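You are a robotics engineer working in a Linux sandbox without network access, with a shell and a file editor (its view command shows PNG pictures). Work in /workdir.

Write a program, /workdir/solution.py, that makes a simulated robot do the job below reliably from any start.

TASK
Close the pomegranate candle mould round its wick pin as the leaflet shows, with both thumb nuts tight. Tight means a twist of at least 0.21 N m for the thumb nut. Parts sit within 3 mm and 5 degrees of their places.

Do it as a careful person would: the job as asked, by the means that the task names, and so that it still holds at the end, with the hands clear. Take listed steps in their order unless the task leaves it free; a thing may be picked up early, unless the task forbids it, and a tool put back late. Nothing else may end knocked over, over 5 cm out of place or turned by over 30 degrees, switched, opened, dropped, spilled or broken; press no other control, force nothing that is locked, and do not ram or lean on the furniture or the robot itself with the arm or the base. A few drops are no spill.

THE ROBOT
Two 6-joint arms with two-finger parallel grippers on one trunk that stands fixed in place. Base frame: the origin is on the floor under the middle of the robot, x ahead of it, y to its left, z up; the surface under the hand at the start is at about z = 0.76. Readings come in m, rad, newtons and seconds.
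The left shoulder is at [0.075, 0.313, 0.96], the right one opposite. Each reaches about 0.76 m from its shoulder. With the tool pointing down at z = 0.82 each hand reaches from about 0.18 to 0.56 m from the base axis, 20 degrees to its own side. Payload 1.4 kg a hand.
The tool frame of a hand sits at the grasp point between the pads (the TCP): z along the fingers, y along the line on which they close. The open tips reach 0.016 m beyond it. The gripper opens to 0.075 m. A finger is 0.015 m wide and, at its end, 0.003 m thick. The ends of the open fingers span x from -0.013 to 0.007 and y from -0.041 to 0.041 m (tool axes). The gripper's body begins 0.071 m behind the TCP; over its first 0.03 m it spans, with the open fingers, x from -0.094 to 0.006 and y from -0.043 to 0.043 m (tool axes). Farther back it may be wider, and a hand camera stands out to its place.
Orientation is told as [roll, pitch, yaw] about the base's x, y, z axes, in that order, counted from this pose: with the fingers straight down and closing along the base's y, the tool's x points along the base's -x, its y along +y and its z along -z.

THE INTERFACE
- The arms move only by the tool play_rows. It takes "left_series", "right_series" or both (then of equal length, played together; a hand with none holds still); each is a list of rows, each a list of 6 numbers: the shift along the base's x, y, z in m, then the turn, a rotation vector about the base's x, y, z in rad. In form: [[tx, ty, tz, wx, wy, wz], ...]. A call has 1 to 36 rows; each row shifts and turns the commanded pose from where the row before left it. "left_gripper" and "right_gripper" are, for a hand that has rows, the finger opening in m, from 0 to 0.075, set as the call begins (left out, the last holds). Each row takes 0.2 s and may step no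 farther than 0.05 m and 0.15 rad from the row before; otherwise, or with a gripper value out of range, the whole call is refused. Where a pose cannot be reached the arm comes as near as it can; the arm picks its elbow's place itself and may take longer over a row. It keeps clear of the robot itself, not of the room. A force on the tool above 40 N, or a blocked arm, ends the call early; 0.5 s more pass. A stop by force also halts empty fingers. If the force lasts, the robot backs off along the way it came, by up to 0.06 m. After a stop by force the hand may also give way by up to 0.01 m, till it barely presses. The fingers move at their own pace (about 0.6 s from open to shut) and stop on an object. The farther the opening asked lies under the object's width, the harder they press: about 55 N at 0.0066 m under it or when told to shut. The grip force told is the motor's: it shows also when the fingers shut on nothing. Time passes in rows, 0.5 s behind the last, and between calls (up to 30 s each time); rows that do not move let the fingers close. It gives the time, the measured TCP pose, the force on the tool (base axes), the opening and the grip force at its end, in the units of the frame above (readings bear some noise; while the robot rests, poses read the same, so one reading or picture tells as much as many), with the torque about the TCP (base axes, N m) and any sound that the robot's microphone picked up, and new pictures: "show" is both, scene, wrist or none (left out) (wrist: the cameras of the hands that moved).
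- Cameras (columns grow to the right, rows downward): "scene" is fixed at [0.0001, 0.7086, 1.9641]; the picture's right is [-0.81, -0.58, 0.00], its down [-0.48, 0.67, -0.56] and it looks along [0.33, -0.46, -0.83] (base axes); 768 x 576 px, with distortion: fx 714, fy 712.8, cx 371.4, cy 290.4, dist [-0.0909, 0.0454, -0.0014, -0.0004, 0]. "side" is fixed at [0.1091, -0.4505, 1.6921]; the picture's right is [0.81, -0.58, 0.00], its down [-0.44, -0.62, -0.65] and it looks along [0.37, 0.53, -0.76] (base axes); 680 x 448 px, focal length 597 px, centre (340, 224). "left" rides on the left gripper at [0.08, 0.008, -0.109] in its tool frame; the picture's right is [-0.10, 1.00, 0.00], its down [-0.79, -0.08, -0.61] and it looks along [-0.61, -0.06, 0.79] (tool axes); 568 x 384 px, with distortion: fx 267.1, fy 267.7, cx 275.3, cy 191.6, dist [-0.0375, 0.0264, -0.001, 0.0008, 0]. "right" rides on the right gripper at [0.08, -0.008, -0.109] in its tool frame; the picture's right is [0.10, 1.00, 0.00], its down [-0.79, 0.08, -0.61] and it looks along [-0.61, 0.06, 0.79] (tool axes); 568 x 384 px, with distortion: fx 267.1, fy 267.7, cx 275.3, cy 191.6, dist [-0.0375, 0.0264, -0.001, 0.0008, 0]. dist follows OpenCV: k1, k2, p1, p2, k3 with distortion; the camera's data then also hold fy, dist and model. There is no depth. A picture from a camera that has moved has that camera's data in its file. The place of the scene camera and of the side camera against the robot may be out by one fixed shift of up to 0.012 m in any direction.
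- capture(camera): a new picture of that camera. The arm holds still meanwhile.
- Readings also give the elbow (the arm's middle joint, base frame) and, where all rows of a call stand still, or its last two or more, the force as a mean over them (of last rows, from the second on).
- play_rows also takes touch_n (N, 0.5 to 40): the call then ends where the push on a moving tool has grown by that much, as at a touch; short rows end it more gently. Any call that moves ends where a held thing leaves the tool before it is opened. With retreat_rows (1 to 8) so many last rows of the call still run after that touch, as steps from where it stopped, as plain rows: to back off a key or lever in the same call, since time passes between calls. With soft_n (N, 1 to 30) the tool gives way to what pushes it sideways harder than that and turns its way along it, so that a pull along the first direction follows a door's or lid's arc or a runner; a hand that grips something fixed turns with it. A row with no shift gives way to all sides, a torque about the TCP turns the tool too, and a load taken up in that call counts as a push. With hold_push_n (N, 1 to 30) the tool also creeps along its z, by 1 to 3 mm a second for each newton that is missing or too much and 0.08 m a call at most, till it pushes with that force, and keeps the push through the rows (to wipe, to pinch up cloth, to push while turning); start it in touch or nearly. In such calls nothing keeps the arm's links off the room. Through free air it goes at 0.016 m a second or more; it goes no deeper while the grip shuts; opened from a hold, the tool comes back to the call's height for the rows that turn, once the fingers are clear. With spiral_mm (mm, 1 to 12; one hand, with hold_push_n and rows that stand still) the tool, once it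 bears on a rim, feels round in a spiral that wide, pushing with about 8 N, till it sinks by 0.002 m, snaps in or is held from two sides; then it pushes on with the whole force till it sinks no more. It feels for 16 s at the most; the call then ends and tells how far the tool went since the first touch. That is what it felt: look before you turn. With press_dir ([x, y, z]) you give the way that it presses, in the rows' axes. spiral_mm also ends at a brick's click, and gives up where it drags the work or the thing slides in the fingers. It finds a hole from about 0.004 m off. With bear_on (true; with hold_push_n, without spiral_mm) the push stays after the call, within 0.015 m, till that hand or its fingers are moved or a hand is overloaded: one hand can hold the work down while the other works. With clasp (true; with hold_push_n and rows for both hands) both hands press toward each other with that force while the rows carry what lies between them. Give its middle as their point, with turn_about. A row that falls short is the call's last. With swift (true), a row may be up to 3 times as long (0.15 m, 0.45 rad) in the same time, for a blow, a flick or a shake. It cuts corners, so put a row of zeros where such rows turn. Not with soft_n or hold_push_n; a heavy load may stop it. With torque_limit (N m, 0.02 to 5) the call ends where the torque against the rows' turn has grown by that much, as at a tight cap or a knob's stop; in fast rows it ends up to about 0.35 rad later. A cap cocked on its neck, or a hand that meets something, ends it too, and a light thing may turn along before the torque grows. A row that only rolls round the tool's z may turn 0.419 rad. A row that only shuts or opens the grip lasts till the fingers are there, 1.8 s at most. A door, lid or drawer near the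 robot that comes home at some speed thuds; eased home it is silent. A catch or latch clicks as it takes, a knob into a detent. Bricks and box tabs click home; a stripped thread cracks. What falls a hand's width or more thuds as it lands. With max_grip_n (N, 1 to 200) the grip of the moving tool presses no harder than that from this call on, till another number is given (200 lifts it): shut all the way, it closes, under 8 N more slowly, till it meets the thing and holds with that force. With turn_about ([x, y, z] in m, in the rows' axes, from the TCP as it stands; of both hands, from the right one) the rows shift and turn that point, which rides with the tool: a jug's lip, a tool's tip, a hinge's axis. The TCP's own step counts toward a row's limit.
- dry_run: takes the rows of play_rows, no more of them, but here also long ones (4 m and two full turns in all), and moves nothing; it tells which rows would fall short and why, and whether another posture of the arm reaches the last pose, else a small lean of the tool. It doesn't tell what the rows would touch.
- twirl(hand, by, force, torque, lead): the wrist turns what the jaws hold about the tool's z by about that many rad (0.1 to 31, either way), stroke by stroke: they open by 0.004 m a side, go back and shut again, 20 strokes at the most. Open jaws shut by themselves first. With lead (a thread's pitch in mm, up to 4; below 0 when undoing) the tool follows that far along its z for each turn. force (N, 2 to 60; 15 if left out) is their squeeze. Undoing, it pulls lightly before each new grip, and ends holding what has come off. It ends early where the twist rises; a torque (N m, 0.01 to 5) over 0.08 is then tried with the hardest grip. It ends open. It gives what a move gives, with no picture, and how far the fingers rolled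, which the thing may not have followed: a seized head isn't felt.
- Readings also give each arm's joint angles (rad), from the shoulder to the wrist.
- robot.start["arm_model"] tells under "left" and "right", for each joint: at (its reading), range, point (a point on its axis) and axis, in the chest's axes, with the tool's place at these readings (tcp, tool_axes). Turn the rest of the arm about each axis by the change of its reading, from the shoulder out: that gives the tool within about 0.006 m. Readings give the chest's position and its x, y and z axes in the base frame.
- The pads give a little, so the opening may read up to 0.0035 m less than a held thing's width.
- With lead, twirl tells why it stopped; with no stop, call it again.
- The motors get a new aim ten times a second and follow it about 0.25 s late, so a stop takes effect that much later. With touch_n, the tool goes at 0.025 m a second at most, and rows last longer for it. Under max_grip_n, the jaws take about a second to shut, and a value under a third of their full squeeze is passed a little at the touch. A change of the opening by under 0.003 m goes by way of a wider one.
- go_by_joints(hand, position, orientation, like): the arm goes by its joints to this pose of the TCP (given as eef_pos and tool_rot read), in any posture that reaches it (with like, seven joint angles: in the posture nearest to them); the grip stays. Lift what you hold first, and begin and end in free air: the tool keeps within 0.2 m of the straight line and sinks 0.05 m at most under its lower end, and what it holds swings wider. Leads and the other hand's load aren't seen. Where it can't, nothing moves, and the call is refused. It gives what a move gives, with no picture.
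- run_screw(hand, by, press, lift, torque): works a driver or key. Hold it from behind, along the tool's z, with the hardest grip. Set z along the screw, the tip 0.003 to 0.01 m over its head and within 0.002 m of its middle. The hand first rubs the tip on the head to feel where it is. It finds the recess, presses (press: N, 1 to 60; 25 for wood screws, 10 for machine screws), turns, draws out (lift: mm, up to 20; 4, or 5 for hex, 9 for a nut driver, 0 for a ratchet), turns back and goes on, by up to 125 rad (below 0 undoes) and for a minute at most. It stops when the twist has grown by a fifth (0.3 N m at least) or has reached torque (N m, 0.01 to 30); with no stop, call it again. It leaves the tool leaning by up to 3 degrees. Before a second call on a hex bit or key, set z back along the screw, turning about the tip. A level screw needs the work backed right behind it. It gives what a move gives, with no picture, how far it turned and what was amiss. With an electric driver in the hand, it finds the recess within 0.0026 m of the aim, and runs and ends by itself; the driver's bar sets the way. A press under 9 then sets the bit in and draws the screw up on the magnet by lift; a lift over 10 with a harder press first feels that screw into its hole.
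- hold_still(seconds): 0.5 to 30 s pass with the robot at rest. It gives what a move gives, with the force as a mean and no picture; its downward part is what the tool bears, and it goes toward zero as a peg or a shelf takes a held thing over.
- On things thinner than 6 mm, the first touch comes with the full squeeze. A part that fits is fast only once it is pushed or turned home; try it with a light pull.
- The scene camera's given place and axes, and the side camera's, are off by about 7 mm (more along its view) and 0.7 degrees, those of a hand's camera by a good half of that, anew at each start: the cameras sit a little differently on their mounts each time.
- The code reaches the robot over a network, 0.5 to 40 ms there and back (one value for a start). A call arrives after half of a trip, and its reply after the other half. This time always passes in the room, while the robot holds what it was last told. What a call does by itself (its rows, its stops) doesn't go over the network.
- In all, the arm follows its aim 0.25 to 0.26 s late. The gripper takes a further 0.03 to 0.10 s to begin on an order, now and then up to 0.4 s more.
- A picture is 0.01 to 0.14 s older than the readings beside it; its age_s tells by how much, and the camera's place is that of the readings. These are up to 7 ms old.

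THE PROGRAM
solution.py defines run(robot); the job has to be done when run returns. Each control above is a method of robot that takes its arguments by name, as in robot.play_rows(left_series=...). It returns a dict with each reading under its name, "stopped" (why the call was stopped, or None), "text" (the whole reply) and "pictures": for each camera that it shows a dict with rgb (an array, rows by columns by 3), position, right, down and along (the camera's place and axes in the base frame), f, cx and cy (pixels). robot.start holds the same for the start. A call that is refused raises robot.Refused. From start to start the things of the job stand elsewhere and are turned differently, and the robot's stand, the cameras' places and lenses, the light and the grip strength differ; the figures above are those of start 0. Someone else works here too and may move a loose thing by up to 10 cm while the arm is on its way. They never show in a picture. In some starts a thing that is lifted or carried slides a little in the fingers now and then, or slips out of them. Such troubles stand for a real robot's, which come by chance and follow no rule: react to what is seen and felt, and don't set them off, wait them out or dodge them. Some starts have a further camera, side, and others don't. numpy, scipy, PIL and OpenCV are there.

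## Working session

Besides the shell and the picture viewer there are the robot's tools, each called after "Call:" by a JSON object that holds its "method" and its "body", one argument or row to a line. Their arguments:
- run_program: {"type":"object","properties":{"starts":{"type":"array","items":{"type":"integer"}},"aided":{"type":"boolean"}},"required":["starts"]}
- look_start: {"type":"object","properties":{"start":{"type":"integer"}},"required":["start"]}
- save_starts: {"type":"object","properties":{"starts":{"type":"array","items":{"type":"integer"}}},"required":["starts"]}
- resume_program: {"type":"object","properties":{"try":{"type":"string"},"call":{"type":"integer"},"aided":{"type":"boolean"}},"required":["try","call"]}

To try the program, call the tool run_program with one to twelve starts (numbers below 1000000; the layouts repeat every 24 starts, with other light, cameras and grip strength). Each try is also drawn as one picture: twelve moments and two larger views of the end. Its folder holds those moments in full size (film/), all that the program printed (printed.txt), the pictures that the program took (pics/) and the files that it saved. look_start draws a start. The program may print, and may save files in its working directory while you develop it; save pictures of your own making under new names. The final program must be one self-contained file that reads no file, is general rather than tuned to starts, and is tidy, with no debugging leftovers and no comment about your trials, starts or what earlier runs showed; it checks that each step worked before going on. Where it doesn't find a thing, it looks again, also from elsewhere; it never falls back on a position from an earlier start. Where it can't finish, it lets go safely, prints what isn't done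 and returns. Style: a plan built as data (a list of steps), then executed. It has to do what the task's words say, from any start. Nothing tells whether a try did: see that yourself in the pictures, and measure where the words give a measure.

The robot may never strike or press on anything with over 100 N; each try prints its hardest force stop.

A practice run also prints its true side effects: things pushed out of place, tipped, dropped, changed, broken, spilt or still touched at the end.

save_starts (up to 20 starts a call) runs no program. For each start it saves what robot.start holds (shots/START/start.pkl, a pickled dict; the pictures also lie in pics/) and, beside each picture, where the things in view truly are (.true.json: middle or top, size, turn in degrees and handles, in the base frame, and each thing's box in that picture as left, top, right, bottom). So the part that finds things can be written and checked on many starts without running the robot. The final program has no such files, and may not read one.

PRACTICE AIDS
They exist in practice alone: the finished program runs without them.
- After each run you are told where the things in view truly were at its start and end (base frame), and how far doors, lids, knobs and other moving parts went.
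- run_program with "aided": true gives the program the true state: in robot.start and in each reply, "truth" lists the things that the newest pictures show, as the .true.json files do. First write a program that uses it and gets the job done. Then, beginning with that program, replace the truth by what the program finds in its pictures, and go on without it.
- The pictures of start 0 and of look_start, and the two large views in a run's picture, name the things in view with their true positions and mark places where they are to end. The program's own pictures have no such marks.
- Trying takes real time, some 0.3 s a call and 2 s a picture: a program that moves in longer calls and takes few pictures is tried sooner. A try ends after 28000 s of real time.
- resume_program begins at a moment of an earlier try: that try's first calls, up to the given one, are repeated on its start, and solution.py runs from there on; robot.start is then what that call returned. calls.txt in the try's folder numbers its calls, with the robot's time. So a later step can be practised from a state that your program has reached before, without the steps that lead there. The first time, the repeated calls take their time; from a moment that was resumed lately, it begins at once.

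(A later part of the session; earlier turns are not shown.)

Call:
{"method": "run_program", "body": {
  "starts": [280,288,289,290,291,292,293,294,295,296,297,298],
  "aided": true
}}

```text
start 280: the program ran to its end; ended at 705 s after 454 calls; force stops 0; side effects: none; picture: runs/040_start280/film.png
truly, at the start (base frame, m): mould clamp plate middle [0.445, 0.031, 0.803], turned -108.0 degrees; lower mould half middle [0.44, 0.33, 0.786], turned 139.0 degrees; wick pin middle [0.558, 0.258, 0.816], turned -90.0 degrees; upper mould half middle [0.385, -0.173, 0.783], turned 158.0 degrees; thumb nut middle [0.615, -0.065, 0.769], turned 23.0 degrees; thumb nut middle [0.557, -0.286, 0.778], turned -76.0 degrees; craft stick middle [0.47, 0.485, 0.761], turned -92.0 degrees; upper mould board middle [0.519, -0.251, 0.764], turned -92.0 degrees; craft stick middle [0.483, 0.474, 0.761], turned -92.0 degrees; craft stick middle [0.497, 0.491, 0.761], turned -90.0 degrees; craft stick middle [0.512, 0.469, 0.761], turned -88.0 degrees; craft stick middle [0.537, 0.497, 0.761], turned -81.0 degrees; kitchen scale middle [0.25, 0.83, 0.769], turned -90.0 degrees; craft stick middle [0.582, 0.465, 0.761], turned -66.0 degrees; lower mould board middle [0.497, 0.258, 0.775], turned -90.0 degrees; wax pellet tub middle [0.445, 0.84, 0.815], turned -70.0 degrees
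truly, at the end (base frame, m): mould clamp plate middle [0.446, 0.076, 0.807], turned -123.0 degrees; lower mould half middle [0.446, 0.076, 0.796], turned -123.0 degrees; wick pin middle [0.447, 0.072, 0.823], turned -127.0 degrees; upper mould half middle [0.446, 0.074, 0.827], turned -123.0 degrees; thumb nut middle [0.472, 0.111, 0.86], turned 3.0 degrees; thumb nut middle [0.421, 0.035, 0.856], turned -120.0 degrees; craft stick middle [0.47, 0.485, 0.761], turned -92.0 degrees; craft stick middle [0.483, 0.474, 0.761], turned -92.0 degrees; sponge middle [0.225, -0.63, 0.776]; craft stick middle [0.497, 0.491, 0.761], turned -90.0 degrees; craft stick middle [0.512, 0.469, 0.761], turned -88.0 degrees; craft stick middle [0.537, 0.497, 0.761], turned -81.0 degrees; lower mould board middle [0.497, 0.258, 0.775], turned -90.0 degrees; upper mould board middle [0.519, -0.251, 0.764], turned -92.0 degrees; craft stick middle [0.582, 0.465, 0.761], turned -66.0 degrees; steel wax pitcher middle [0.613, -0.526, 0.808], turned 60.0 degrees
truly, parts that move: left hot plate heat dial turns from 210 (shut) to 0 (open) degrees: 210 at the start, 210 to 210 on the way, 210 at the end; kitchen scale tare button slides from 0 (shut) to 2 (open) mm: -0 at the start, -0 to -0 on the way, -0 at the end
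The wick pin stands within 1.3 degrees of upright.
To start the second thumb nut: the thumb nut didn't stay on its stud.
To start the second thumb nut: the mould isn't where it was.
To start the second thumb nut: the thumb nut slipped out of the fingers.
The mould is closed and both thumb nuts are tight.
03:25:33 calls 454 pics 108 real 996s (moves 822, pics 90)

start 288: the program ran to its end; ended at 549 s after 347 calls; force stops 0; side effects: none; picture: runs/040_start288/film.png
truly, at the start (base frame, m): mould clamp plate middle [0.455, 0.072, 0.803], turned -72.0 degrees; lower mould half middle [0.559, 0.291, 0.786], turned 146.0 degrees; wick pin middle [0.55, 0.372, 0.816], turned -90.0 degrees; upper mould half middle [0.475, -0.09, 0.784], turned 172.0 degrees; thumb nut middle [0.561, -0.245, 0.778], turned -61.0 degrees; thumb nut middle [0.635, -0.217, 0.778], turned -33.0 degrees; sponge middle [0.225, -0.53, 0.776]; candle snuffer middle [0.257, -0.67, 0.775], turned 174.0 degrees; trivet middle [0.45, -0.61, 0.769], turned -85.0 degrees; craft stick middle [0.47, 0.585, 0.761], turned -92.0 degrees; craft stick middle [0.483, 0.574, 0.761], turned -92.0 degrees; craft stick middle [0.497, 0.591, 0.761], turned -90.0 degrees; lower mould board middle [0.489, 0.37, 0.775], turned -90.0 degrees; craft stick middle [0.512, 0.569, 0.761], turned -88.0 degrees; steel wax pitcher middle [0.613, -0.426, 0.808], turned 60.0 degrees; craft stick middle [0.537, 0.597, 0.761], turned -81.0 degrees
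truly, at the end (base frame, m): mould clamp plate middle [0.454, 0.073, 0.803], turned -72.0 degrees; lower mould half middle [0.454, 0.073, 0.791], turned 108.0 degrees; wick pin middle [0.453, 0.076, 0.818], turned -133.0 degrees; upper mould half middle [0.455, 0.073, 0.823], turned -72.0 degrees; thumb nut middle [0.44, 0.116, 0.853], turned -93.0 degrees; thumb nut middle [0.468, 0.029, 0.853], turned -38.0 degrees; sponge middle [0.225, -0.53, 0.776]; lower mould board middle [0.489, 0.37, 0.775], turned -90.0 degrees; trivet middle [0.45, -0.61, 0.769], turned -85.0 degrees; candle snuffer middle [0.257, -0.67, 0.775], turned 174.0 degrees; craft stick middle [0.47, 0.585, 0.761], turned -92.0 degrees; craft stick middle [0.483, 0.574, 0.761], turned -92.0 degrees; craft stick middle [0.512, 0.569, 0.761], turned -88.0 degrees; craft stick middle [0.497, 0.591, 0.761], turned -90.0 degrees; steel wax pitcher middle [0.613, -0.426, 0.808], turned 60.0 degrees; craft stick middle [0.537, 0.597, 0.761], turned -81.0 degrees
truly, parts that move: left hot plate heat dial turns from 210 (shut) to 0 (open) degrees: 210 at the start, 210 to 210 on the way, 210 at the end
The wick pin stands within 0.2 degrees of upright.
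The mould is closed and both thumb nuts are tight.
03:23:08 calls 347 pics 77 real 806s (moves 659, pics 68)

start 289: the program ran to its end; ended at 520 s after 317 calls; force stops 0; side effects: none; picture: runs/040_start289/film.png
truly, at the start (base frame, m): mould clamp plate middle [0.447, 0.057, 0.803], turned 179.0 degrees; lower mould half middle [0.437, 0.326, 0.786], turned 20.0 degrees; wick pin middle [0.543, 0.264, 0.816], turned -98.0 degrees; upper mould half middle [0.435, -0.146, 0.784], turned 59.0 degrees; thumb nut middle [0.649, -0.332, 0.769], turned -65.0 degrees; thumb nut middle [0.617, -0.204, 0.778], turned 155.0 degrees; sponge middle [0.225, -0.63, 0.776]; lower mould board middle [0.483, 0.272, 0.775], turned -98.0 degrees; candle snuffer middle [0.257, -0.77, 0.775], turned 174.0 degrees; trivet middle [0.45, -0.71, 0.769], turned -85.0 degrees; upper mould board middle [0.51, -0.24, 0.764], turned -90.0 degrees; steel wax pitcher middle [0.613, -0.526, 0.808], turned 60.0 degrees
truly, at the end (base frame, m): mould clamp plate middle [0.447, 0.056, 0.803], turned 179.0 degrees; lower mould half middle [0.447, 0.057, 0.791], turned 0.0 degrees; wick pin middle [0.448, 0.056, 0.818], turned -117.0 degrees; upper mould half middle [0.447, 0.056, 0.823], turned 179.0 degrees; thumb nut middle [0.493, 0.056, 0.853], turned -64.0 degrees; thumb nut middle [0.401, 0.057, 0.854], turned 148.0 degrees; sponge middle [0.225, -0.63, 0.776]; craft stick middle [0.47, 0.485, 0.761], turned -92.0 degrees; craft stick middle [0.483, 0.474, 0.761], turned -92.0 degrees; craft stick middle [0.497, 0.491, 0.761], turned -90.0 degrees; craft stick middle [0.512, 0.469, 0.761], turned -88.0 degrees; lower mould board middle [0.483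, 0.272, 0.775], turned -98.0 degrees; craft stick middle [0.537, 0.497, 0.761], turned -81.0 degrees; upper mould board middle [0.51, -0.24, 0.764], turned -90.0 degrees; craft stick middle [0.582, 0.465, 0.761], turned -66.0 degrees; trivet middle [0.45, -0.71, 0.769], turned -85.0 degrees
truly, parts that move: kitchen scale tare button slides from 0 (shut) to 2 (open) mm: -0 at the start, -0 to -0 on the way, -0 at the end; left hot plate heat dial turns from 210 (shut) to 0 (open) degrees: 210 at the start, 210 to 210 on the way, 210 at the end
The wick pin stands within 0.3 degrees of upright.
   put aside upper mould half
The mould is closed and both thumb nuts are tight.
03:22:02 calls 317 pics 69 real 820s (moves 674, pics 60)

start 290: the program ran to its end; ended at 688 s after 438 calls; force stops 0; side effects: none; picture: runs/040_start290/film.png
truly, at the start (base frame, m): mould clamp plate middle [0.474, 0.041, 0.803], turned -82.0 degrees; lower mould half middle [0.381, 0.225, 0.786], turned 105.0 degrees; wick pin middle [0.533, 0.277, 0.816], turned -92.0 degrees; upper mould half middle [0.422, -0.22, 0.784], turned -155.0 degrees; thumb nut middle [0.644, -0.329, 0.778], turned -91.0 degrees; thumb nut middle [0.546, -0.103, 0.769], turned -114.0 degrees; sponge middle [0.225, -0.63, 0.776]; lower mould board middle [0.472, 0.278, 0.775], turned -92.0 degrees; candle snuffer middle [0.257, -0.77, 0.775], turned 174.0 degrees; trivet middle [0.45, -0.71, 0.769], turned -85.0 degrees; upper mould board middle [0.534, -0.267, 0.764], turned -91.0 degrees; steel wax pitcher middle [0.613, -0.526, 0.808], turned 60.0 degrees; craft stick middle [0.483, 0.474, 0.761], turned -92.0 degrees; craft stick middle [0.47, 0.485, 0.761],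 turned -92.0 degrees
truly, at the end (base frame, m): mould clamp plate middle [0.474, 0.041, 0.803], turned -82.0 degrees; lower mould half middle [0.474, 0.042, 0.791], turned 98.0 degrees; wick pin middle [0.476, 0.041, 0.818], turned -126.0 degrees; upper mould half middle [0.474, 0.042, 0.823], turned -82.0 degrees; thumb nut middle [0.468, 0.087, 0.853], turned -42.0 degrees; thumb nut middle [0.48, -0.004, 0.853], turned -154.0 degrees; craft stick middle [0.47, 0.485, 0.761], turned -92.0 degrees; sponge middle [0.225, -0.63, 0.776]; craft stick middle [0.483, 0.474, 0.761], turned -92.0 degrees; craft stick middle [0.497, 0.491, 0.761], turned -90.0 degrees; craft stick middle [0.512, 0.469, 0.761], turned -88.0 degrees; lower mould board middle [0.472, 0.278, 0.775], turned -92.0 degrees; craft stick middle [0.537, 0.497, 0.761], turned -81.0 degrees; upper mould board middle [0.534, -0.267, 0.764], turned -91.0 degrees; craft stick middle [0.582, 0.465, 0.761], turned -66.0 degrees; steel wax pitcher middle [0.613, -0.526, 0.808], turned 60.0 degrees
truly, parts that move: kitchen scale tare button slides from 0 (shut) to 2 (open) mm: -0 at the start, -0 to -0 on the way, -0 at the end; left hot plate heat dial turns from 210 (shut) to 0 (open) degrees: 210 at the start, 210 to 210 on the way, 210 at the end; right hot plate heat dial turns from 210 (shut) to 0 (open) degrees: 210 at the start, 210 to 210 on the way, 210 at the end
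The wick pin stands within 2.4 degrees of upright.
   put aside thumb nut
The mould is closed and both thumb nuts are tight.
03:24:43 calls 438 pics 98 real 981s (moves 818, pics 82)

start 291: the program ran to its end; ended at 449 s after 276 calls; force stops 0; side effects: none; picture: runs/040_start291/film.png
truly, at the start (base frame, m): mould clamp plate middle [0.455, 0.069, 0.803], turned -92.0 degrees; lower mould half middle [0.406, 0.265, 0.786], turned -16.0 degrees; wick pin middle [0.573, 0.321, 0.816], turned -77.0 degrees; upper mould half middle [0.482, -0.105, 0.784], turned -56.0 degrees; thumb nut middle [0.574, -0.287, 0.778], turned 34.0 degrees; thumb nut middle [0.507, -0.228, 0.778], turned -101.0 degrees; sponge middle [0.225, -0.58, 0.776]; craft stick middle [0.47, 0.535, 0.761], turned -92.0 degrees; craft stick middle [0.482, 0.524, 0.761], turned -91.0 degrees; trivet middle [0.45, -0.66, 0.769], turned -85.0 degrees; candle snuffer middle [0.258, -0.72, 0.775], turned 174.0 degrees; craft stick middle [0.497, 0.541, 0.761], turned -90.0 degrees; craft stick middle [0.512, 0.519, 0.761], turned -88.0 degrees; steel wax pitcher middle [0.613, -0.476, 0.808], turned 60.0 degrees; craft stick middle [0.537, 0.547, 0.761], turned -81.0 degrees; upper mould board middle [0.513, -0.211, 0.764], turned -103.0 degrees
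truly, at the end (base frame, m): mould clamp plate middle [0.456, 0.069, 0.803], turned -92.0 degrees; lower mould half middle [0.456, 0.07, 0.791], turned -93.0 degrees; wick pin middle [0.458, 0.068, 0.818], turned -101.0 degrees; upper mould half middle [0.456, 0.07, 0.823], turned -92.0 degrees; thumb nut middle [0.457, 0.115, 0.853], turned -17.0 degrees; thumb nut middle [0.454, 0.023, 0.853], turned -171.0 degrees; sponge middle [0.225, -0.58, 0.776]; craft stick middle [0.47, 0.535, 0.761], turned -92.0 degrees; craft stick middle [0.482, 0.524, 0.761], turned -91.0 degrees; craft stick middle [0.497, 0.541, 0.761], turned -90.0 degrees; craft stick middle [0.512, 0.519, 0.761], turned -88.0 degrees; lower mould board middle [0.514, 0.307, 0.775], turned -77.0 degrees; craft stick middle [0.537, 0.547, 0.761], turned -81.0 degrees; trivet middle [0.45, -0.66, 0.769], turned -85.0 degrees; upper mould board middle [0.513, -0.211, 0.764], turned -103.0 degrees; steel wax pitcher middle [0.613, -0.476, 0.808], turned 60.0 degrees
truly, parts that move: left hot plate heat dial turns from 210 (shut) to 0 (open) degrees: 210 at the start, 210 to 210 on the way, 210 at the end
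The wick pin stands within 2.3 degrees of upright.
The mould is closed and both thumb nuts are tight.
03:19:58 calls 276 pics 62 real 695s (moves 572, pics 54)

start 292: the program ran to its end; ended at 676 s after 420 calls; force stops 1, the hardest at 41 N; side effects: none; picture: runs/040_start292/film.png
truly, at the start (base frame, m): mould clamp plate middle [0.451, 0.046, 0.803], turned -101.0 degrees; lower mould half middle [0.633, 0.243, 0.786], turned -86.0 degrees; wick pin middle [0.569, 0.276, 0.815], turned -91.0 degrees; upper mould half middle [0.641, -0.263, 0.784], turned -8.0 degrees; thumb nut middle [0.536, -0.359, 0.769], turned 51.0 degrees; thumb nut middle [0.517, -0.13, 0.778], turned -111.0 degrees; craft stick middle [0.47, 0.485, 0.761], turned -92.0 degrees; upper mould board middle [0.516, -0.223, 0.764], turned -90.0 degrees; craft stick middle [0.483, 0.474, 0.761], turned -92.0 degrees; craft stick middle [0.497, 0.491, 0.761], turned -90.0 degrees; craft stick middle [0.512, 0.469, 0.761], turned -88.0 degrees; craft stick middle [0.537, 0.497, 0.761], turned -81.0 degrees; lower mould board middle [0.508, 0.276, 0.775], turned -91.0 degrees; craft stick middle [0.582, 0.465, 0.761], turned -66.0 degrees; kitchen scale middle [0.25, 0.83, 0.769], turned -90.0 degrees
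truly, at the end (base frame, m): mould clamp plate middle [0.451, 0.046, 0.803], turned -101.0 degrees; lower mould half middle [0.452, 0.046, 0.791], turned -102.0 degrees; wick pin middle [0.453, 0.044, 0.818], turned -118.0 degrees; upper mould half middle [0.451, 0.046, 0.823], turned -101.0 degrees; thumb nut middle [0.46, 0.091, 0.853], turned 1.0 degrees; thumb nut middle [0.442, 0.001, 0.853], turned -104.0 degrees; craft stick middle [0.47, 0.485, 0.761], turned -92.0 degrees; sponge middle [0.225, -0.63, 0.776]; craft stick middle [0.483, 0.474, 0.761], turned -92.0 degrees; craft stick middle [0.497, 0.491, 0.761], turned -90.0 degrees; craft stick middle [0.512, 0.469, 0.761], turned -88.0 degrees; lower mould board middle [0.508, 0.276, 0.775], turned -91.0 degrees; craft stick middle [0.537, 0.497, 0.761], turned -81.0 degrees; upper mould board middle [0.516, -0.223, 0.764], turned -90.0 degrees; craft stick middle [0.582, 0.465, 0.761], turned -66.0 degrees; steel wax pitcher middle [0.613, -0.526, 0.808], turned 60.0 degrees
truly, parts that move: kitchen scale tare button slides from 0 (shut) to 2 (open) mm: -0 at the start, -0 to -0 on the way, -0 at the end; left hot plate heat dial turns from 210 (shut) to 0 (open) degrees: 210 at the start, 210 to 210 on the way, 210 at the end
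   put aside lower mould half
The wick pin stands within 2.1 degrees of upright.
   put aside upper mould half
To close the mould with the upper half: the upper mould half isn't where it was.
To start the first thumb nut: the thumb nut slipped out of the fingers.
The mould is closed and both thumb nuts are tight.
03:24:58 calls 420 pics 89 real 999s (moves 845, pics 73)

start 293: the program ran to its end; ended at 425 s after 275 calls; force stops 0; side effects: none; picture: runs/040_start293/film.png
truly, at the start (base frame, m): mould clamp plate middle [0.43, 0.063, 0.803], turned -170.0 degrees; lower mould half middle [0.546, 0.326, 0.786], turned -88.0 degrees; wick pin middle [0.57, 0.244, 0.816], turned -90.0 degrees; upper mould half middle [0.624, -0.333, 0.784], turned -125.0 degrees; thumb nut middle [0.55, -0.303, 0.778], turned -86.0 degrees; thumb nut middle [0.65, -0.17, 0.778], turned -77.0 degrees; sponge middle [0.225, -0.63, 0.776]; lower mould board middle [0.509, 0.243, 0.775], turned -90.0 degrees; trivet middle [0.45, -0.71, 0.769], turned -85.0 degrees; candle snuffer middle [0.258, -0.77, 0.775], turned 174.0 degrees; upper mould board middle [0.527, -0.245, 0.764], turned -93.0 degrees; steel wax pitcher middle [0.613, -0.526, 0.808], turned 60.0 degrees
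truly, at the end (base frame, m): mould clamp plate middle [0.429, 0.063, 0.803], turned -170.0 degrees; lower mould half middle [0.43, 0.064, 0.791], turned 10.0 degrees; wick pin middle [0.432, 0.062, 0.818], turned -110.0 degrees; upper mould half middle [0.429, 0.064, 0.823], turned -170.0 degrees; thumb nut middle [0.384, 0.055, 0.853], turned -136.0 degrees; thumb nut middle [0.475, 0.072, 0.853], turned -83.0 degrees; craft stick middle [0.47, 0.485, 0.761], turned -92.0 degrees; craft stick middle [0.482, 0.474, 0.761], turned -91.0 degrees; sponge middle [0.225, -0.63, 0.776]; craft stick middle [0.497, 0.491, 0.761], turned -90.0 degrees; craft stick middle [0.512, 0.469, 0.761], turned -88.0 degrees; craft stick middle [0.537, 0.497, 0.761], turned -81.0 degrees; lower mould board middle [0.509, 0.243, 0.775], turned -90.0 degrees; upper mould board middle [0.527, -0.245, 0.764], turned -93.0 degrees; craft stick middle [0.582, 0.465, 0.761], turned -66.0 degrees; steel wax pitcher middle [0.613, -0.526, 0.808], turned 60.0 degrees
truly, parts that move: left hot plate heat dial turns from 210 (shut) to 0 (open) degrees: 210 at the start, 210 to 210 on the way, 210 at the end; kitchen scale tare button slides from 0 (shut) to 2 (open) mm: -0 at the start, -0 to -0 on the way, -0 at the end
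The wick pin stands within 2.4 degrees of upright.
The mould is closed and both thumb nuts are tight.
03:20:07 calls 275 pics 62 real 627s (moves 521, pics 52)

start 294: the program ran to its end; ended at 724 s after 443 calls; force stops 0; side effects: none; picture: runs/040_start294/film.png
truly, at the start (base frame, m): mould clamp plate middle [0.442, 0.024, 0.803], turned -90.0 degrees; lower mould half middle [0.494, 0.176, 0.786], turned 23.0 degrees; wick pin middle [0.528, 0.28, 0.816], turned -83.0 degrees; upper mould half middle [0.469, -0.321, 0.784], turned 14.0 degrees; thumb nut middle [0.635, -0.172, 0.778], turned -7.0 degrees; thumb nut middle [0.694, -0.266, 0.769], turned -121.0 degrees; craft stick middle [0.47, 0.485, 0.761], turned -92.0 degrees; craft stick middle [0.483, 0.474, 0.761], turned -92.0 degrees; craft stick middle [0.497, 0.491, 0.761], turned -90.0 degrees; upper mould board middle [0.525, -0.25, 0.764], turned -77.0 degrees; craft stick middle [0.512, 0.469, 0.761], turned -88.0 degrees; craft stick middle [0.537, 0.497, 0.761], turned -81.0 degrees; lower mould board middle [0.468, 0.271, 0.775], turned -83.0 degrees; craft stick middle [0.582, 0.465, 0.761], turned -66.0 degrees; kitchen scale middle [0.25, 0.83, 0.769], turned -90.0 degrees
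truly, at the end (base frame, m): mould clamp plate middle [0.442, 0.024, 0.803], turned -90.0 degrees; lower mould half middle [0.443, 0.024, 0.791], turned -90.0 degrees; wick pin middle [0.44, 0.024, 0.818], turned -99.0 degrees; upper mould half middle [0.443, 0.023, 0.823], turned -90.0 degrees; thumb nut middle [0.442, 0.07, 0.853], turned -2.0 degrees; thumb nut middle [0.443, -0.022, 0.853], turned -53.0 degrees; sponge middle [0.225, -0.63, 0.776]; craft stick middle [0.47, 0.485, 0.761], turned -92.0 degrees; craft stick middle [0.483, 0.474, 0.761], turned -92.0 degrees; craft stick middle [0.497, 0.491, 0.761], turned -90.0 degrees; lower mould board middle [0.468, 0.271, 0.775], turned -82.0 degrees; craft stick middle [0.512, 0.469, 0.761], turned -88.0 degrees; craft stick middle [0.537, 0.497, 0.761], turned -81.0 degrees; craft stick middle [0.582, 0.465, 0.761], turned -66.0 degrees; upper mould board middle [0.525, -0.25, 0.764], turned -77.0 degrees; trivet middle [0.45, -0.71, 0.769], turned -85.0 degrees
truly, parts that move: left hot plate heat dial turns from 210 (shut) to 0 (open) degrees: 210 at the start, 210 to 210 on the way, 210 at the end; kitchen scale tare button slides from 0 (shut) to 2 (open) mm: -0 at the start, -0 to -0 on the way, -0 at the end
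To put the lower half over the studs: the lower mould half slipped out of the fingers.
The wick pin stands within 1.6 degrees of upright.
   put aside upper mould half
   put aside thumb nut
To start the first thumb nut: the thumb nut slipped out of the fingers.
The mould is closed and both thumb nuts are tight.
03:26:29 calls 443 pics 94 real 1011s (moves 846, pics 80)

start 295: the program ran to its end; ended at 768 s after 487 calls; force stops 0; side effects: none; picture: runs/040_start295/film.png
truly, at the start (base frame, m): mould clamp plate middle [0.447, -0.019, 0.803], turned -98.0 degrees; lower mould half middle [0.609, 0.299, 0.786], turned -130.0 degrees; wick pin middle [0.568, 0.216, 0.816], turned -91.0 degrees; upper mould half middle [0.401, -0.182, 0.783], turned 152.0 degrees; thumb nut middle [0.54, -0.362, 0.778], turned 62.0 degrees; thumb nut middle [0.593, -0.1, 0.769], turned 159.0 degrees; craft stick middle [0.47, 0.435, 0.761], turned -92.0 degrees; craft stick middle [0.483, 0.424, 0.761], turned -92.0 degrees; craft stick middle [0.497, 0.441, 0.761], turned -90.0 degrees; craft stick middle [0.512, 0.419, 0.761], turned -88.0 degrees; upper mould board middle [0.526, -0.271, 0.764], turned -91.0 degrees; craft stick middle [0.537, 0.447, 0.761], turned -81.0 degrees; craft stick middle [0.582, 0.415, 0.761], turned -66.0 degrees; lower mould board middle [0.507, 0.216, 0.775], turned -91.0 degrees; kitchen scale middle [0.25, 0.78, 0.769], turned -90.0 degrees; wax pellet tub middle [0.445, 0.79, 0.815], turned -70.0 degrees
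truly, at the end (base frame, m): mould clamp plate middle [0.447, -0.019, 0.803], turned -98.0 degrees; lower mould half middle [0.447, -0.019, 0.791], turned 82.0 degrees; wick pin middle [0.445, -0.02, 0.818], turned -124.0 degrees; upper mould half middle [0.447, -0.018, 0.823], turned -98.0 degrees; thumb nut middle [0.441, -0.064, 0.853], turned 63.0 degrees; thumb nut middle [0.453, 0.027, 0.853], turned 135.0 degrees; craft stick middle [0.47, 0.435, 0.761], turned -92.0 degrees; craft stick middle [0.483, 0.424, 0.761], turned -92.0 degrees; craft stick middle [0.497, 0.441, 0.761], turned -90.0 degrees; craft stick middle [0.512, 0.419, 0.761], turned -88.0 degrees; sponge middle [0.225, -0.68, 0.776]; craft stick middle [0.537, 0.447, 0.761], turned -81.0 degrees; upper mould board middle [0.526, -0.271, 0.764], turned -91.0 degrees; craft stick middle [0.582, 0.415, 0.761], turned -66.0 degrees; lower mould board middle [0.507, 0.216, 0.775], turned -91.0 degrees; steel wax pitcher middle [0.613, -0.576, 0.808], turned 60.0 degrees
truly, parts that move: kitchen scale tare button slides from 0 (shut) to 2 (open) mm: -0 at the start, -0 to -0 on the way, -0 at the end; left hot plate heat dial turns from 210 (shut) to 0 (open) degrees: 210 at the start, 210 to 210 on the way, 210 at the end
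To stand the wick pin in the lower half: the wick pin keeps leaning.
The wick pin stands within 1.9 degrees of upright.
To start the first thumb nut: the thumb nut isn't where it was.
The mould is closed and both thumb nuts are tight.
03:25:46 calls 487 pics 113 real 1006s (moves 822, pics 98)

start 296: the program ran to its end; ended at 436 s after 276 calls; force stops 0; side effects: none; picture: runs/040_start296/film.png
truly, at the start (base frame, m): mould clamp plate middle [0.455, -0.052, 0.803], turned -64.0 degrees; lower mould half middle [0.465, 0.238, 0.786], turned 0.0 degrees; wick pin middle [0.508, 0.191, 0.816], turned -85.0 degrees; upper mould half middle [0.458, -0.435, 0.784], turned -138.0 degrees; thumb nut middle [0.574, -0.137, 0.769], turned -56.0 degrees; thumb nut middle [0.539, -0.202, 0.769], turned 101.0 degrees; craft stick middle [0.47, 0.385, 0.761], turned -92.0 degrees; craft stick middle [0.483, 0.374, 0.761], turned -92.0 degrees; craft stick middle [0.497, 0.391, 0.761], turned -90.0 degrees; kitchen scale middle [0.25, 0.73, 0.769], turned -90.0 degrees; craft stick middle [0.512, 0.369, 0.761], turned -88.0 degrees; craft stick middle [0.537, 0.397, 0.761], turned -81.0 degrees; wax pellet tub middle [0.445, 0.74, 0.815], turned -70.0 degrees; upper mould board middle [0.519, -0.362, 0.764], turned -86.0 degrees; lower mould board middle [0.448, 0.185, 0.775], turned -85.0 degrees; craft stick middle [0.582, 0.365, 0.761], turned -66.0 degrees
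truly, at the end (base frame, m): mould clamp plate middle [0.455, -0.052, 0.803], turned -64.0 degrees; lower mould half middle [0.456, -0.052, 0.791], turned -63.0 degrees; wick pin middle [0.456, -0.052, 0.818], turned -66.0 degrees; upper mould half middle [0.456, -0.052, 0.823], turned -64.0 degrees; thumb nut middle [0.435, -0.011, 0.853], turned -87.0 degrees; thumb nut middle [0.476, -0.093, 0.853], turned 50.0 degrees; craft stick middle [0.47, 0.385, 0.761], turned -92.0 degrees; craft stick middle [0.483, 0.374, 0.761], turned -92.0 degrees; craft stick middle [0.497, 0.391, 0.761], turned -90.0 degrees; upper mould board middle [0.519, -0.362, 0.764], turned -86.0 degrees; craft stick middle [0.512, 0.369, 0.761], turned -88.0 degrees; lower mould board middle [0.448, 0.185, 0.775], turned -85.0 degrees; kitchen scale middle [0.25, 0.73, 0.769], turned -90.0 degrees; sponge middle [0.225, -0.73, 0.776]; wax pellet tub middle [0.445, 0.74, 0.815], turned -70.0 degrees; steel wax pitcher middle [0.613, -0.626, 0.808], turned 60.0 degrees
truly, parts that move: kitchen scale tare button slides from 0 (shut) to 2 (open) mm: -0 at the start, -0 to -0 on the way, -0 at the end; left hot plate heat dial turns from 210 (shut) to 0 (open) degrees: 210 at the start, 210 to 210 on the way, 210 at the end
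The wick pin stands within 1.0 degrees of upright.
The mould is closed and both thumb nuts are tight.
03:20:23 calls 276 pics 62 real 643s (moves 529, pics 55)

start 297: the program ran to its end; ended at 617 s after 376 calls; force stops 0; side effects: none; picture: runs/040_start297/film.png
truly, at the start (base frame, m): mould clamp plate middle [0.456, 0.043, 0.803], turned -83.0 degrees; lower mould half middle [0.372, 0.234, 0.786], turned -113.0 degrees; wick pin middle [0.549, 0.307, 0.816], turned -93.0 degrees; upper mould half middle [0.471, -0.131, 0.784], turned -42.0 degrees; thumb nut middle [0.584, -0.315, 0.769], turned 91.0 degrees; thumb nut middle [0.582, -0.149, 0.778], turned 179.0 degrees; sponge middle [0.225, -0.58, 0.776]; lower mould board middle [0.488, 0.31, 0.775], turned -93.0 degrees; candle snuffer middle [0.257, -0.72, 0.775], turned 174.0 degrees; trivet middle [0.45, -0.66, 0.769], turned -85.0 degrees; steel wax pitcher middle [0.613, -0.476, 0.808], turned 60.0 degrees
truly, at the end (base frame, m): mould clamp plate middle [0.456, 0.043, 0.803], turned -83.0 degrees; lower mould half middle [0.457, 0.043, 0.791], turned 97.0 degrees; wick pin middle [0.457, 0.043, 0.818], turned -132.0 degrees; upper mould half middle [0.456, 0.043, 0.823], turned -83.0 degrees; thumb nut middle [0.451, 0.089, 0.853], turned 35.0 degrees; thumb nut middle [0.462, -0.003, 0.853], turned 150.0 degrees; sponge middle [0.225, -0.58, 0.776]; craft stick middle [0.47, 0.535, 0.761], turned -92.0 degrees; craft stick middle [0.483, 0.524, 0.761], turned -92.0 degrees; lower mould board middle [0.488, 0.311, 0.775], turned -93.0 degrees; craft stick middle [0.497, 0.541, 0.761], turned -90.0 degrees; craft stick middle [0.512, 0.519, 0.761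], turned -88.0 degrees; trivet middle [0.45, -0.66, 0.769], turned -85.0 degrees; craft stick middle [0.537, 0.547, 0.761], turned -81.0 degrees; candle snuffer middle [0.257, -0.72, 0.775], turned 174.0 degrees; craft stick middle [0.582, 0.515, 0.761], turned -66.0 degrees
truly, parts that move: left hot plate heat dial turns from 210 (shut) to 0 (open) degrees: 210 at the start, 210 to 210 on the way, 210 at the end; right hot plate heat dial turns from 210 (shut) to 0 (open) degrees: 210 at the start, 210 to 210 on the way, 210 at the end
The wick pin stands within 0.5 degrees of upright.
To start the second thumb nut: the thumb nut isn't where it was.
The mould is closed and both thumb nuts are tight.
03:23:17 calls 376 pics 89 real 858s (moves 693, pics 77)

start 298: the program ran to its end; ended at 528 s after 332 calls; force stops 0; side effects: none; picture: runs/040_start298/film.png
truly, at the start (base frame, m): mould clamp plate middle [0.452, -0.012, 0.803], turned -96.0 degrees; lower mould half middle [0.461, 0.285, 0.786], turned 2.0 degrees; wick pin middle [0.561, 0.206, 0.816], turned -86.0 degrees; upper mould half middle [0.375, -0.268, 0.783], turned -110.0 degrees; thumb nut middle [0.558, -0.348, 0.778], turned -59.0 degrees; thumb nut middle [0.556, -0.078, 0.769], turned 97.0 degrees; upper mould board middle [0.512, -0.268, 0.764], turned -94.0 degrees; lower mould board middle [0.5, 0.201, 0.775], turned -86.0 degrees
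truly, at the end (base frame, m): mould clamp plate middle [0.452, -0.012, 0.803], turned -96.0 degrees; lower mould half middle [0.452, -0.012, 0.791], turned -96.0 degrees; wick pin middle [0.454, -0.014, 0.818], turned -116.0 degrees; upper mould half middle [0.452, -0.012, 0.823], turned -96.0 degrees; thumb nut middle [0.457, 0.034, 0.853], turned -92.0 degrees; thumb nut middle [0.447, -0.058, 0.853], turned 53.0 degrees; craft stick middle [0.47, 0.435, 0.761], turned -92.0 degrees; craft stick middle [0.483, 0.424, 0.761], turned -92.0 degrees; craft stick middle [0.497, 0.441, 0.761], turned -90.0 degrees; craft stick middle [0.512, 0.419, 0.761], turned -88.0 degrees; upper mould board middle [0.512, -0.268, 0.764], turned -94.0 degrees; craft stick middle [0.537, 0.447, 0.761], turned -81.0 degrees; sponge middle [0.225, -0.68, 0.776]; craft stick middle [0.582, 0.415, 0.761], turned -66.0 degrees; kitchen scale tare button middle [0.164, 0.725, 0.779], slid to -0.0 (shut 0.0, open 0.002); lower mould board middle [0.5, 0.201, 0.775], turned -86.0 degrees
truly, parts that move: kitchen scale tare button slides from 0 (shut) to 2 (open) mm: -0 at the start, -0 to -0 on the way, -0 at the end; left hot plate heat dial turns from 210 (shut) to 0 (open) degrees: 210 at the start, 210 to 210 on the way, 210 at the end; desk fan speed dial turns from 0 (shut) to 120 (open) degrees: 0 at the start, 0 to 0 on the way, 0 at the end
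The wick pin stands within 2.6 degrees of upright.
   put aside upper mould half
The mould is closed and both thumb nuts are tight.
03:21:46 calls 332 pics 73 real 767s (moves 634, pics 64)
```

```bash
cd /workdir && awk '/close the mould with the upper/{f=1} f' runs/040_start280/log.txt | grep -v " line .* T " | cut -c1-165 | head -175
```

```text
[270] == STEP close the mould with the upper half 550s
[270]  grasp upper mould half right lean15 [ 0.  0. 27.] (0, 0.07500000000000001) 0.7s
[274]  look r [ 381.2 -177.   858.1]
[274]     upper mou m0.79 s0.91 [-0.   2.2  0.1  1.1  0.8 -0.6] sur1.4 err[-2.6 -5.5 -0.7] tilt 7.0/7
[277]  look r [ 380.6 -178.4  834.8]
[277]     upper mou m0.78 s0.92 [ 1.1 -0.7  0.7  0.5  0.1  0.1] sur2.9 err[-3.1 -4.9 -0.4] tilt 7.0/7
[281]  look r [ 380.7 -178.3  814.2]
[281]     upper mou m0.78 s0.98 [ 0.1 -0.6  0.3 -0.3  0.2  0.1] sur1.6 err[-2.9 -4.6 -0.1] tilt 7.1/7
[285]   grip w58.1
[286]   line z817.1  lag[-1.3 -1.1 -2.7 -0.3  0.4 -0.3] F[ 1.3  0.6 -3.5] Tz-0.03 w58.1 e124
[289]  look r [ 380.  -178.8  917.3]
[289]     held m0.68 [-0.2  0.3 -0.6 -0.5 -0.  -0.2] w58.1 err[-2.1 -4.6 -0.1] tilt 6.8/7
[292]  look r [389.4  46.2 911.1]
[292]     held m0.74 [-0.2  0.3 -0.5 -0.8 -0.2 -0.1] w58.1 err[ 0.1 -2.3  1.6] tilt 0.1/0
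[292]     clamp pla m0.61 s0.60 [-2.6 -0.4  0.7 -0.3  0.5  0. ] sur1.9 err[-0.3 -2.2 -0.3] tilt 0.0/0
[292]     lower mou m0.84 s0.63 [-0.4 -0.3 -0.8 -0.8  0.2  0.1] sur1.1 err[ 0.1 -2.3  0.3] tilt 0.6/0
[297]  look r [444.3  28.9 889.2]
[297]     held m0.75 [-0.2  0.2 -0.5 -0.6 -0.2 -0.1] w58.1 err[-0.8 -1.4  1.7] tilt 0.2/1
[297]     clamp pla m0.70 s0.33 [ 1.2  0.1 -0.6  0.7  0.3  0. ] sur2.1 err[-0.6 -2.4 -0.4] tilt 0.0/0
[297]     lower mou m0.74 s0.47 [-0.9  0.2  0.8 -0.4 -0.2 -0.2] sur1.9 err[ 0.5 -2.4  0.3] tilt 0.6/0
[301]   line z864.0  lag[-0.2 -0.2  1.2  0.2  0.   0.2] F[ 2.1  0.8 -1.5] Tz-0.04 w58.1 e52
[301]  touch [0. 0.] [ 0.1 -0.2 29.2] entry 37
[302]   line z835.6  lag[-0.1 -0.9  2.9  0.3 -0.1  0.1] F[-0.3  1.4 -0.1] Tz-0.02 w58.1 e58
[308]  look r [445.8  27.8 892. ]
[308]     clamp pla m0.76 s0.67 [-1.8  1.9 -0.9  0.3  1.4 -0.2] sur4.3 err[ 0.  -2.3 -0.5] tilt 0.0/0
[308]     upper mou m0.77 s0.89 [ 1.7 -0.1  1.6 -0.6 -0.4  0.2] sur2.2 err[-0.2 -2.9  0.9] tilt 0.6/0
[311]  look r [443.4  29.8 894.7]
[311]     clamp pla m0.79 s0.64 [-0.  -0.3 -0.9 -0.7  0.1  0.4] sur2.2 err[-0.1 -2.5 -0.5] tilt 0.0/0
[311]     upper mou m0.74 s0.98 [-0.6 -0.8  0.1  0.4 -0.4 -0.3] sur2.5 err[-0.3 -2.5  0.6] tilt 0.3/0
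[311]  confirm upper mould half True (array([ 0.3, -0.3, 48.6]), 'tilt0.3')
[311] == STEP start the first thumb nut 632s
[311]  grasp thumb nut right lean10 [-1.3 -1.1 22.4] (0, 0.045) 1.2s
[314]  look r [ 553.6 -293.5  854.7]
[314]     thumb nut m0.83 s1.00 [-0.9  2.   1.9 -1.2  1.2 -0.2] sur1.2 err[-2.9 -5.4 -0.8] tilt 1.9/0
[317]  look r [ 553.2 -291.5  832.9]
[317]     thumb nut m0.81 s1.00 [-0.2  1.  -0.6 -0.  -0.3  0.1] sur1.9 err[-3.2 -5.  -1. ] tilt 1.9/0
[320]  look r [ 553.8 -291.   811.1]
[320]     thumb nut m0.79 s1.00 [-0.2  0.7 -0.2  0.5  0.1 -0.7] sur1.2 err[-3.4 -4.7 -1.1] tilt 1.6/0
[324]   grip w26.1
[325]   line z811.6  lag[-0.3 -0.3 -3.7 -0.   0.2 -0.2] F[-0.1 -0.4 -1.9] Tz0.03 w26.1 e55
[328]  look r [ 552.1 -291.8  907.2]
[328]     held m0.77 [-0.6 -0.   0.4 -0.1 -0.8  0. ] w26.1 err[-1.1 -4.7 -0.6] tilt 1.1/0
[331]  look r [372.8  -0.6 905.3]
[331]     held m0.76 [-0.5  0.   0.3 -0.1 -0.6  0. ] w26.1 err[ 0.2 -4.6  1.6] tilt 0.7/1
[331]     clamp pla m0.80 s0.85 [-0.5  0.3  1.  -0.3  0.3  0. ] sur1.6 err[ 0.1 -2.7 -0.3] tilt 0.0/0
[331]     upper mou m0.76 s0.79 [-1.1  0.8 -0.6  0.9  0.  -0.2] sur1.7 err[ 0.3 -2.4  0.3] tilt 0.1/0
[336]  look r [430.6 -17.3 883.8]
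[336]     held m0.74 [-0.5  0.   0.2 -0.1 -0.7  0. ] w26.1 err[-0.7 -3.3  1.3] tilt 0.2/1
[336]     clamp pla m0.80 s0.84 [-0.9 -1.3  0.3  0.9  1.4  0.1] sur4.1 err[-0.1 -2.6 -0.4] tilt 0.0/0
[336]     upper mou m0.65 s0.64 [-0.4 -0.2  0.  -0.2 -0.  -0.2] sur1.0 err[ 0.5 -2.2  0.3] tilt 0.1/0
[340]   line z867.1  lag[-0.2 -0.5  4.3 -0.1 -0.3  0.3] F[3.  2.3 5.9] Tz-0.05 w26.1 e63
[340]  touch [0. 0.] [-0.3 -0.4  6.3] entry 7
[341]   line z866.9  lag[-0.9 -0.9  4.1 -0.5 -0.   1.4] F[-2.7 -2.9  1.7] Tz0.06 w26.1 e62
[342]   line z868.3  lag[-0.3 -0.8 -2.5 -0.8  0.5  1.3] F[ -4.4  -3.9 -10.2] Tz0.01 w26.1 e60
[344]   line z869.5  lag[-0.6 -0.5 -5.3 -0.8  0.3  1.2] F[ -4.1  -3.3 -13.5] Tz0.06 w26.1 e60
[346]   line z868.1  lag[-0.4 -1.3  0.3 -0.7  0.4  1.1] F[ 4.5  1.9 -0.5] Tz0.03 w26.1 e60
[346]  resists True
[352]  look r [433.1 -13.8 902.3]
[352]     clamp pla m0.81 s0.82 [-1.  -0.5  0.1  1.1  1.4  0.2] sur3.4 err[ 0.2 -2.5 -0.4] tilt 0.0/0
[352]     upper mou m0.76 s0.81 [-0.4 -0.3 -0.1  0.5 -0.3  0.6] sur2.7 err[-0.3 -3.   0.3] tilt 0.2/0
[352]     thumb nut m0.81 s1.00 [ 0.   0.1 -0.7 -0.6  0.8  2.6] sur0.5 err[ 0.5 -2.5  0.7] tilt 0.5/0
[352]  confirm thumb nut True (array([46.2, -0. , 84.5]), 'tilt0.5')
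[352] == STEP start the second thumb nut 746s
[352]  grasp thumb nut right lean35 [-4.7 -2.7 20.8] (0, 0.045) 1.2s
[356]  look r [611.4 -72.4 844.3]
[356]     thumb nut m0.76 s1.00 [-1.2  0.7  0.3  0.3 -0.6  0.2] sur0.7 err[-0.3 -5.  -3.1] tilt 0.7/0
[359]  look r [610.1 -73.3 819.5]
[359]     thumb nut m0.74 s1.00 [-0.5 -0.1  0.3  0.8 -0.5 -1.3] sur0.8 err[-0.6 -5.2 -3. ] tilt 0.3/0
[362]  look r [610.  -72.8 798. ]
[362]     thumb nut m0.71 s1.00 [ 0.1 -0.6  0.4  0.5 -0.4 -1.7] sur1.5 err[-0.5 -5.6 -2.7] tilt 0.4/0
[366]   grip w26.2
[367]   line z799.1  lag[-0.8  0.6 -4.   0.2  0.3  0.1] F[ 2.4  1.1 -2.4] Tz0.01 w26.2 e62
[370]  look r [609.4 -72.5 905.5]
[370]     held m0.76 [-0.5 -0.  -0.4  0.  -1.2 -0. ] w26.2 err[-0.6 -5.2 -1.7] tilt 1.7/0
[373]  look r [397.3  74.5 901.6]
[373]     held m0.72 [-0.6 -0.  -0.3  0.  -1.2 -0. ] w26.2 err[ 0.6 -2.2  1.3] tilt 0.6/3
[373]     clamp pla m0.73 s0.33 [ 0.2  1.1  2.4  0.1 -0.6  0.2] sur2.3 err[ 0.  -2.7 -0.2] tilt 0.0/0
[373]     upper mou m0.73 s0.54 [-0.2 -0.6 -0.5 -0.1  0.1  0.1] sur1.5 err[-0.6 -3.1  0.3] tilt 0.2/0
[378]  look r [457.5  67.9 882.1]
[378]     held m0.66 [-0.6 -0.  -0.1  0.  -0.7 -0. ] w26.2 err[-1.  -2.5 -0.3] tilt 0.6/2
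[378]     clamp pla m0.65 s0.30 [ 1.  -1.   1.1 -0.7 -1.  -0.1] sur2.5 err[ 0.1 -2.7 -0.2] tilt 0.0/0
[378]     upper mou m0.71 s0.80 [ 0.6  0.3 -0.5  0.9  0.   0.5] sur2.7 err[-0.6 -3.3  0.2] tilt 0.2/0
[382]   line z864.7  lag[ 0.   0.1  4.   0.4 -0.2  0.2] F[2.4 0.8 6.2] Tz-0.01 w26.1 e67
[382]  touch [0. 0.] [0.2 0.1 6.1] entry 7
[383]   line z864.5  lag[-0.  -0.9  3.8 -0.4 -0.6  0.4] F[-2.8 -5.6  2.6] Tz0.01 w26.1 e72
[384]   line z866.8  lag[ 0.3 -0.8 -1.9 -0.5 -0.4  0.2] F[-1.5 -2.9 -8.4] Tz0.01 w26.1 e71
[386]   line z867.4  lag[-0.4 -0.3 -5.3 -0.6  0.1  0.4] F[ -0.3  -2.7 -10.4] Tz0.00 w25.9 e70
[388]   line z865.7  lag[-0.8 -0.6 -0.  -0.5 -0.   0.4] F[2.7 2.6 2.3] Tz-0.03 w25.9 e71
[388]  resists True
[394]  look r [456.9  62.5 903.5]
[394]     clamp pla m0.65 s0.28 [ -8.5 -16.9  25.   -0.2  -0.1   0.8] sur3.5 err[-12.9   1.6  -0.3] tilt 0.0/0
[394]     MISS upper mou m0.13 s0.75 sur5.2
[394]     MISS thumb nut m0.04 s1.00 sur1.3
[397]  look r [447.   71.5 902.9]
[397]     MISS clamp pla m0.00 s0.00 
[397]     MISS upper mou m0.15 s0.68 sur3.1
[397]     MISS thumb nut m0.15 s1.00 sur0.9
[400]  look r [454.9  69.6 905.7]
[400]     MISS clamp pla m0.00 s0.00 
[400]     MISS upper mou m0.15 s0.56 sur1.8
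[400]     MISS thumb nut m0.07 s1.00 sur1.3
[403]  look r [465.1  53.  897.6]
[403]     MISS clamp pla m0.00 s0.00 
[403]     MISS upper mou m0.11 s0.81 sur3.5
[403]     MISS thumb nut m0.10 s1.00 sur1.3
[406]  look r [438.9  80.8 899. ]
[406]     clamp pla m0.77 s0.20 [ 2.4  1.2  7.7 -0.  -0.  -0.8] sur2.5 err[-13.3   0.9  -0.2] tilt 0.0/0
[406]     MISS upper mou m0.12 s0.87 sur3.3
[406]     thumb nut m0.67 s1.00 [  4.9 -12.9   1.6  -1.    0.1   0.3] sur6.6 err[-10.9   1.9   6.1] tilt 1.2/0
[406]  confirm thumb nut True (array([-46.3,   0.8,  89.8]), 'tilt1.1')
[406] ## To start the second thumb nut: the thumb nut didn't stay on its stud.
[406]  grasp thumb nut left lean15 [-0.4  2.4 22.2] (0, 0.045) 2.4s
[410]  look l [443.4  78.4 935.6]
[410]     clamp pla m0.84 s0.84 [-2.4 11.4  2.2 -0.  -2.3 -0.2] sur4.4 err[-0.2  2.3  1. ] tilt 0.0/0
[410]     thumb nut m0.74 s1.00 [-0.5  0.7 -6.7  0.4 -0.3  1.4] sur5.6 err[-1.1  4.2  2.6] tilt 0.6/0
[413]  look l [455.1  79.1 909.9]
[413]     clamp pla m0.87 s0.76 [-0.   0.8 -1.5 -0.3  0.7  0.2] sur2.1 err[-0.5  3.  -1.4] tilt 0.0/0
[413]     thumb nut m0.73 s1.00 [-0.1 -0.4 -1.8  1.2 -0.6  1.7] sur2.0 err[-0.7  3.4  1.5] tilt 0.9/0
[416]  look l [456.1  79.3 887.2]
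[416]     clamp pla m0.86 s0.88 [-0.1  0.2  0.1 -0.6  0.7  0.1] sur1.8 err[-0.3  2.6 -1.4] tilt 0.0/0
[416]     thumb nut m0.70 s1.00 [-0.2 -0.7 -0.9 -0.3 -0.1  3.6] sur0.9 err[-0.4  3.   1.2] tilt 0.8/0
[420]   grip w26.0
[421]   line z880.9  lag[ -2.7   4.  -11.5   1.5   1.    0.3] F[ -4.6   0.4 -18.6] Tz-0.01 w26.1 e69
[424]  look l [452.2  85.8 892.7]
[424]     held m0.54 [ 0.3 -0.1  1.5 -0.3 -1.2  0.1] w26.3 err[-0.2  0.3  5.2] tilt 2.7/10
[427]  look l [479.7 141.2 896.3]
[427]     held m0.43 [ 0.3 -0.1  1.5 -0.3 -1.2  0.1] w26.4 err[-0.7 -1.2  3.8] tilt 2.8/13
[427]     MISS clamp pla m0.06 s1.00 sur2.9
[427]     MISS upper mou m0.10 s1.00 sur6.8
[430]  look l [428.9  40.6 900.4]
[430]     held m0.44 [ 1.   0.1  1.4 -0.3 -1.2  0.1] w26.4 err[-2.9 -2.8  3.7] tilt 4.5/15
[430]     MISS clamp pla m0.11 s0.90 sur3.8
[430]     MISS upper mou m0.12 s0.91 sur7.6
[433]  look l [436.9 125.  897. ]
[433]     held m0.45 [ 0.7 -0.1  2.  -0.2 -1.3  0.1] w26.4 err[-1.2  3.   3.8] tilt 6.7/12
[433]     MISS clamp pla m0.08 s0.85 sur1.3
[433]     MISS upper mou m0.14 s0.82 sur6.0
[436]  look l [420.9 -22.2 900. ]
[436]     held m0.49 [ 0.9 -0.1  1.4 -0.2 -1.7  0.1] w26.4 err[-3.4 -1.1  5.4] tilt 3.7/14
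[436]     MISS clamp pla m0.05 s0.45 sur0.2
[436]     MISS upper mou m0.06 s0.83 sur1.2
[436] ## To start the second thumb nut: the mould isn't where it was.
[437]    STOP stopped in row 8 (left hand): the held thing left the tool; the commanded pose is now the measured one
[438] ## To start the second thumb nut: the thumb nut slipped out of the fingers.
[441]  look l [409.8  29.9 891.7]
[441]     clamp pla m0.75 s0.67 [-0.   0.1  4.7 -2.2  2.3  0. ] sur6.3 err[ 0.8  0.8 -3.8] tilt 0.0/3
[441]     spot_plate True
[444]  look l [404.7 132.5 918.7]
[447]  look l [401.  125.4 919.9]
[447]     rec yellow [549.7  91.6] pin0:0.47 thu0:0.00 thu62:0.53 thu90:0.53 thu180:0.00 0.8s
[450]  look l [479.7 106.  905.9]
[450]     clamp pla m0.59 s0.47 [-2.5  0.1  0.3  0.6 -0.  -0.5] sur2.6 err[ 0.7  1.9 -3.8] tilt 0.0/3
[450]     MISS upper mou m0.65 s0.99 sur9.4
[450]     rec yellow [522.2  86.7] pin0:0.34 thu0:0.71 thu62:0.51 thu90:0.43 thu180:0.36 0.6s
[453]  look l [467.5 105.  901.7]
[453]     clamp pla m0.42 s0.28 [-1.1  1.   2.   0.2 -0.3  0. ] sur1.7 err[ 0.9  2.4 -3.7] tilt 0.0/3
[453]     MISS upper mou m0.59 s0.79 sur11.0
[453]     rec yellow [574.4 135.1] pin0:0.37 thu0:0.70 thu62:0.39 thu90:0.44 thu180:0.35 0.6s
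[453]     thumb nut m0.70 s1.00 [-1.1  0.5  0.   2.3 -0.5  0.1] sur0.7 err[-2.3 -0.6 -1.5] tilt 1.9/3
[453] == STEP take the hands away 990s
[454] ## The mould is closed and both thumb nuts are tight.
[454] ## 03:25:33 calls 454 pics 108 real 996s (moves 822, pics 90)
```

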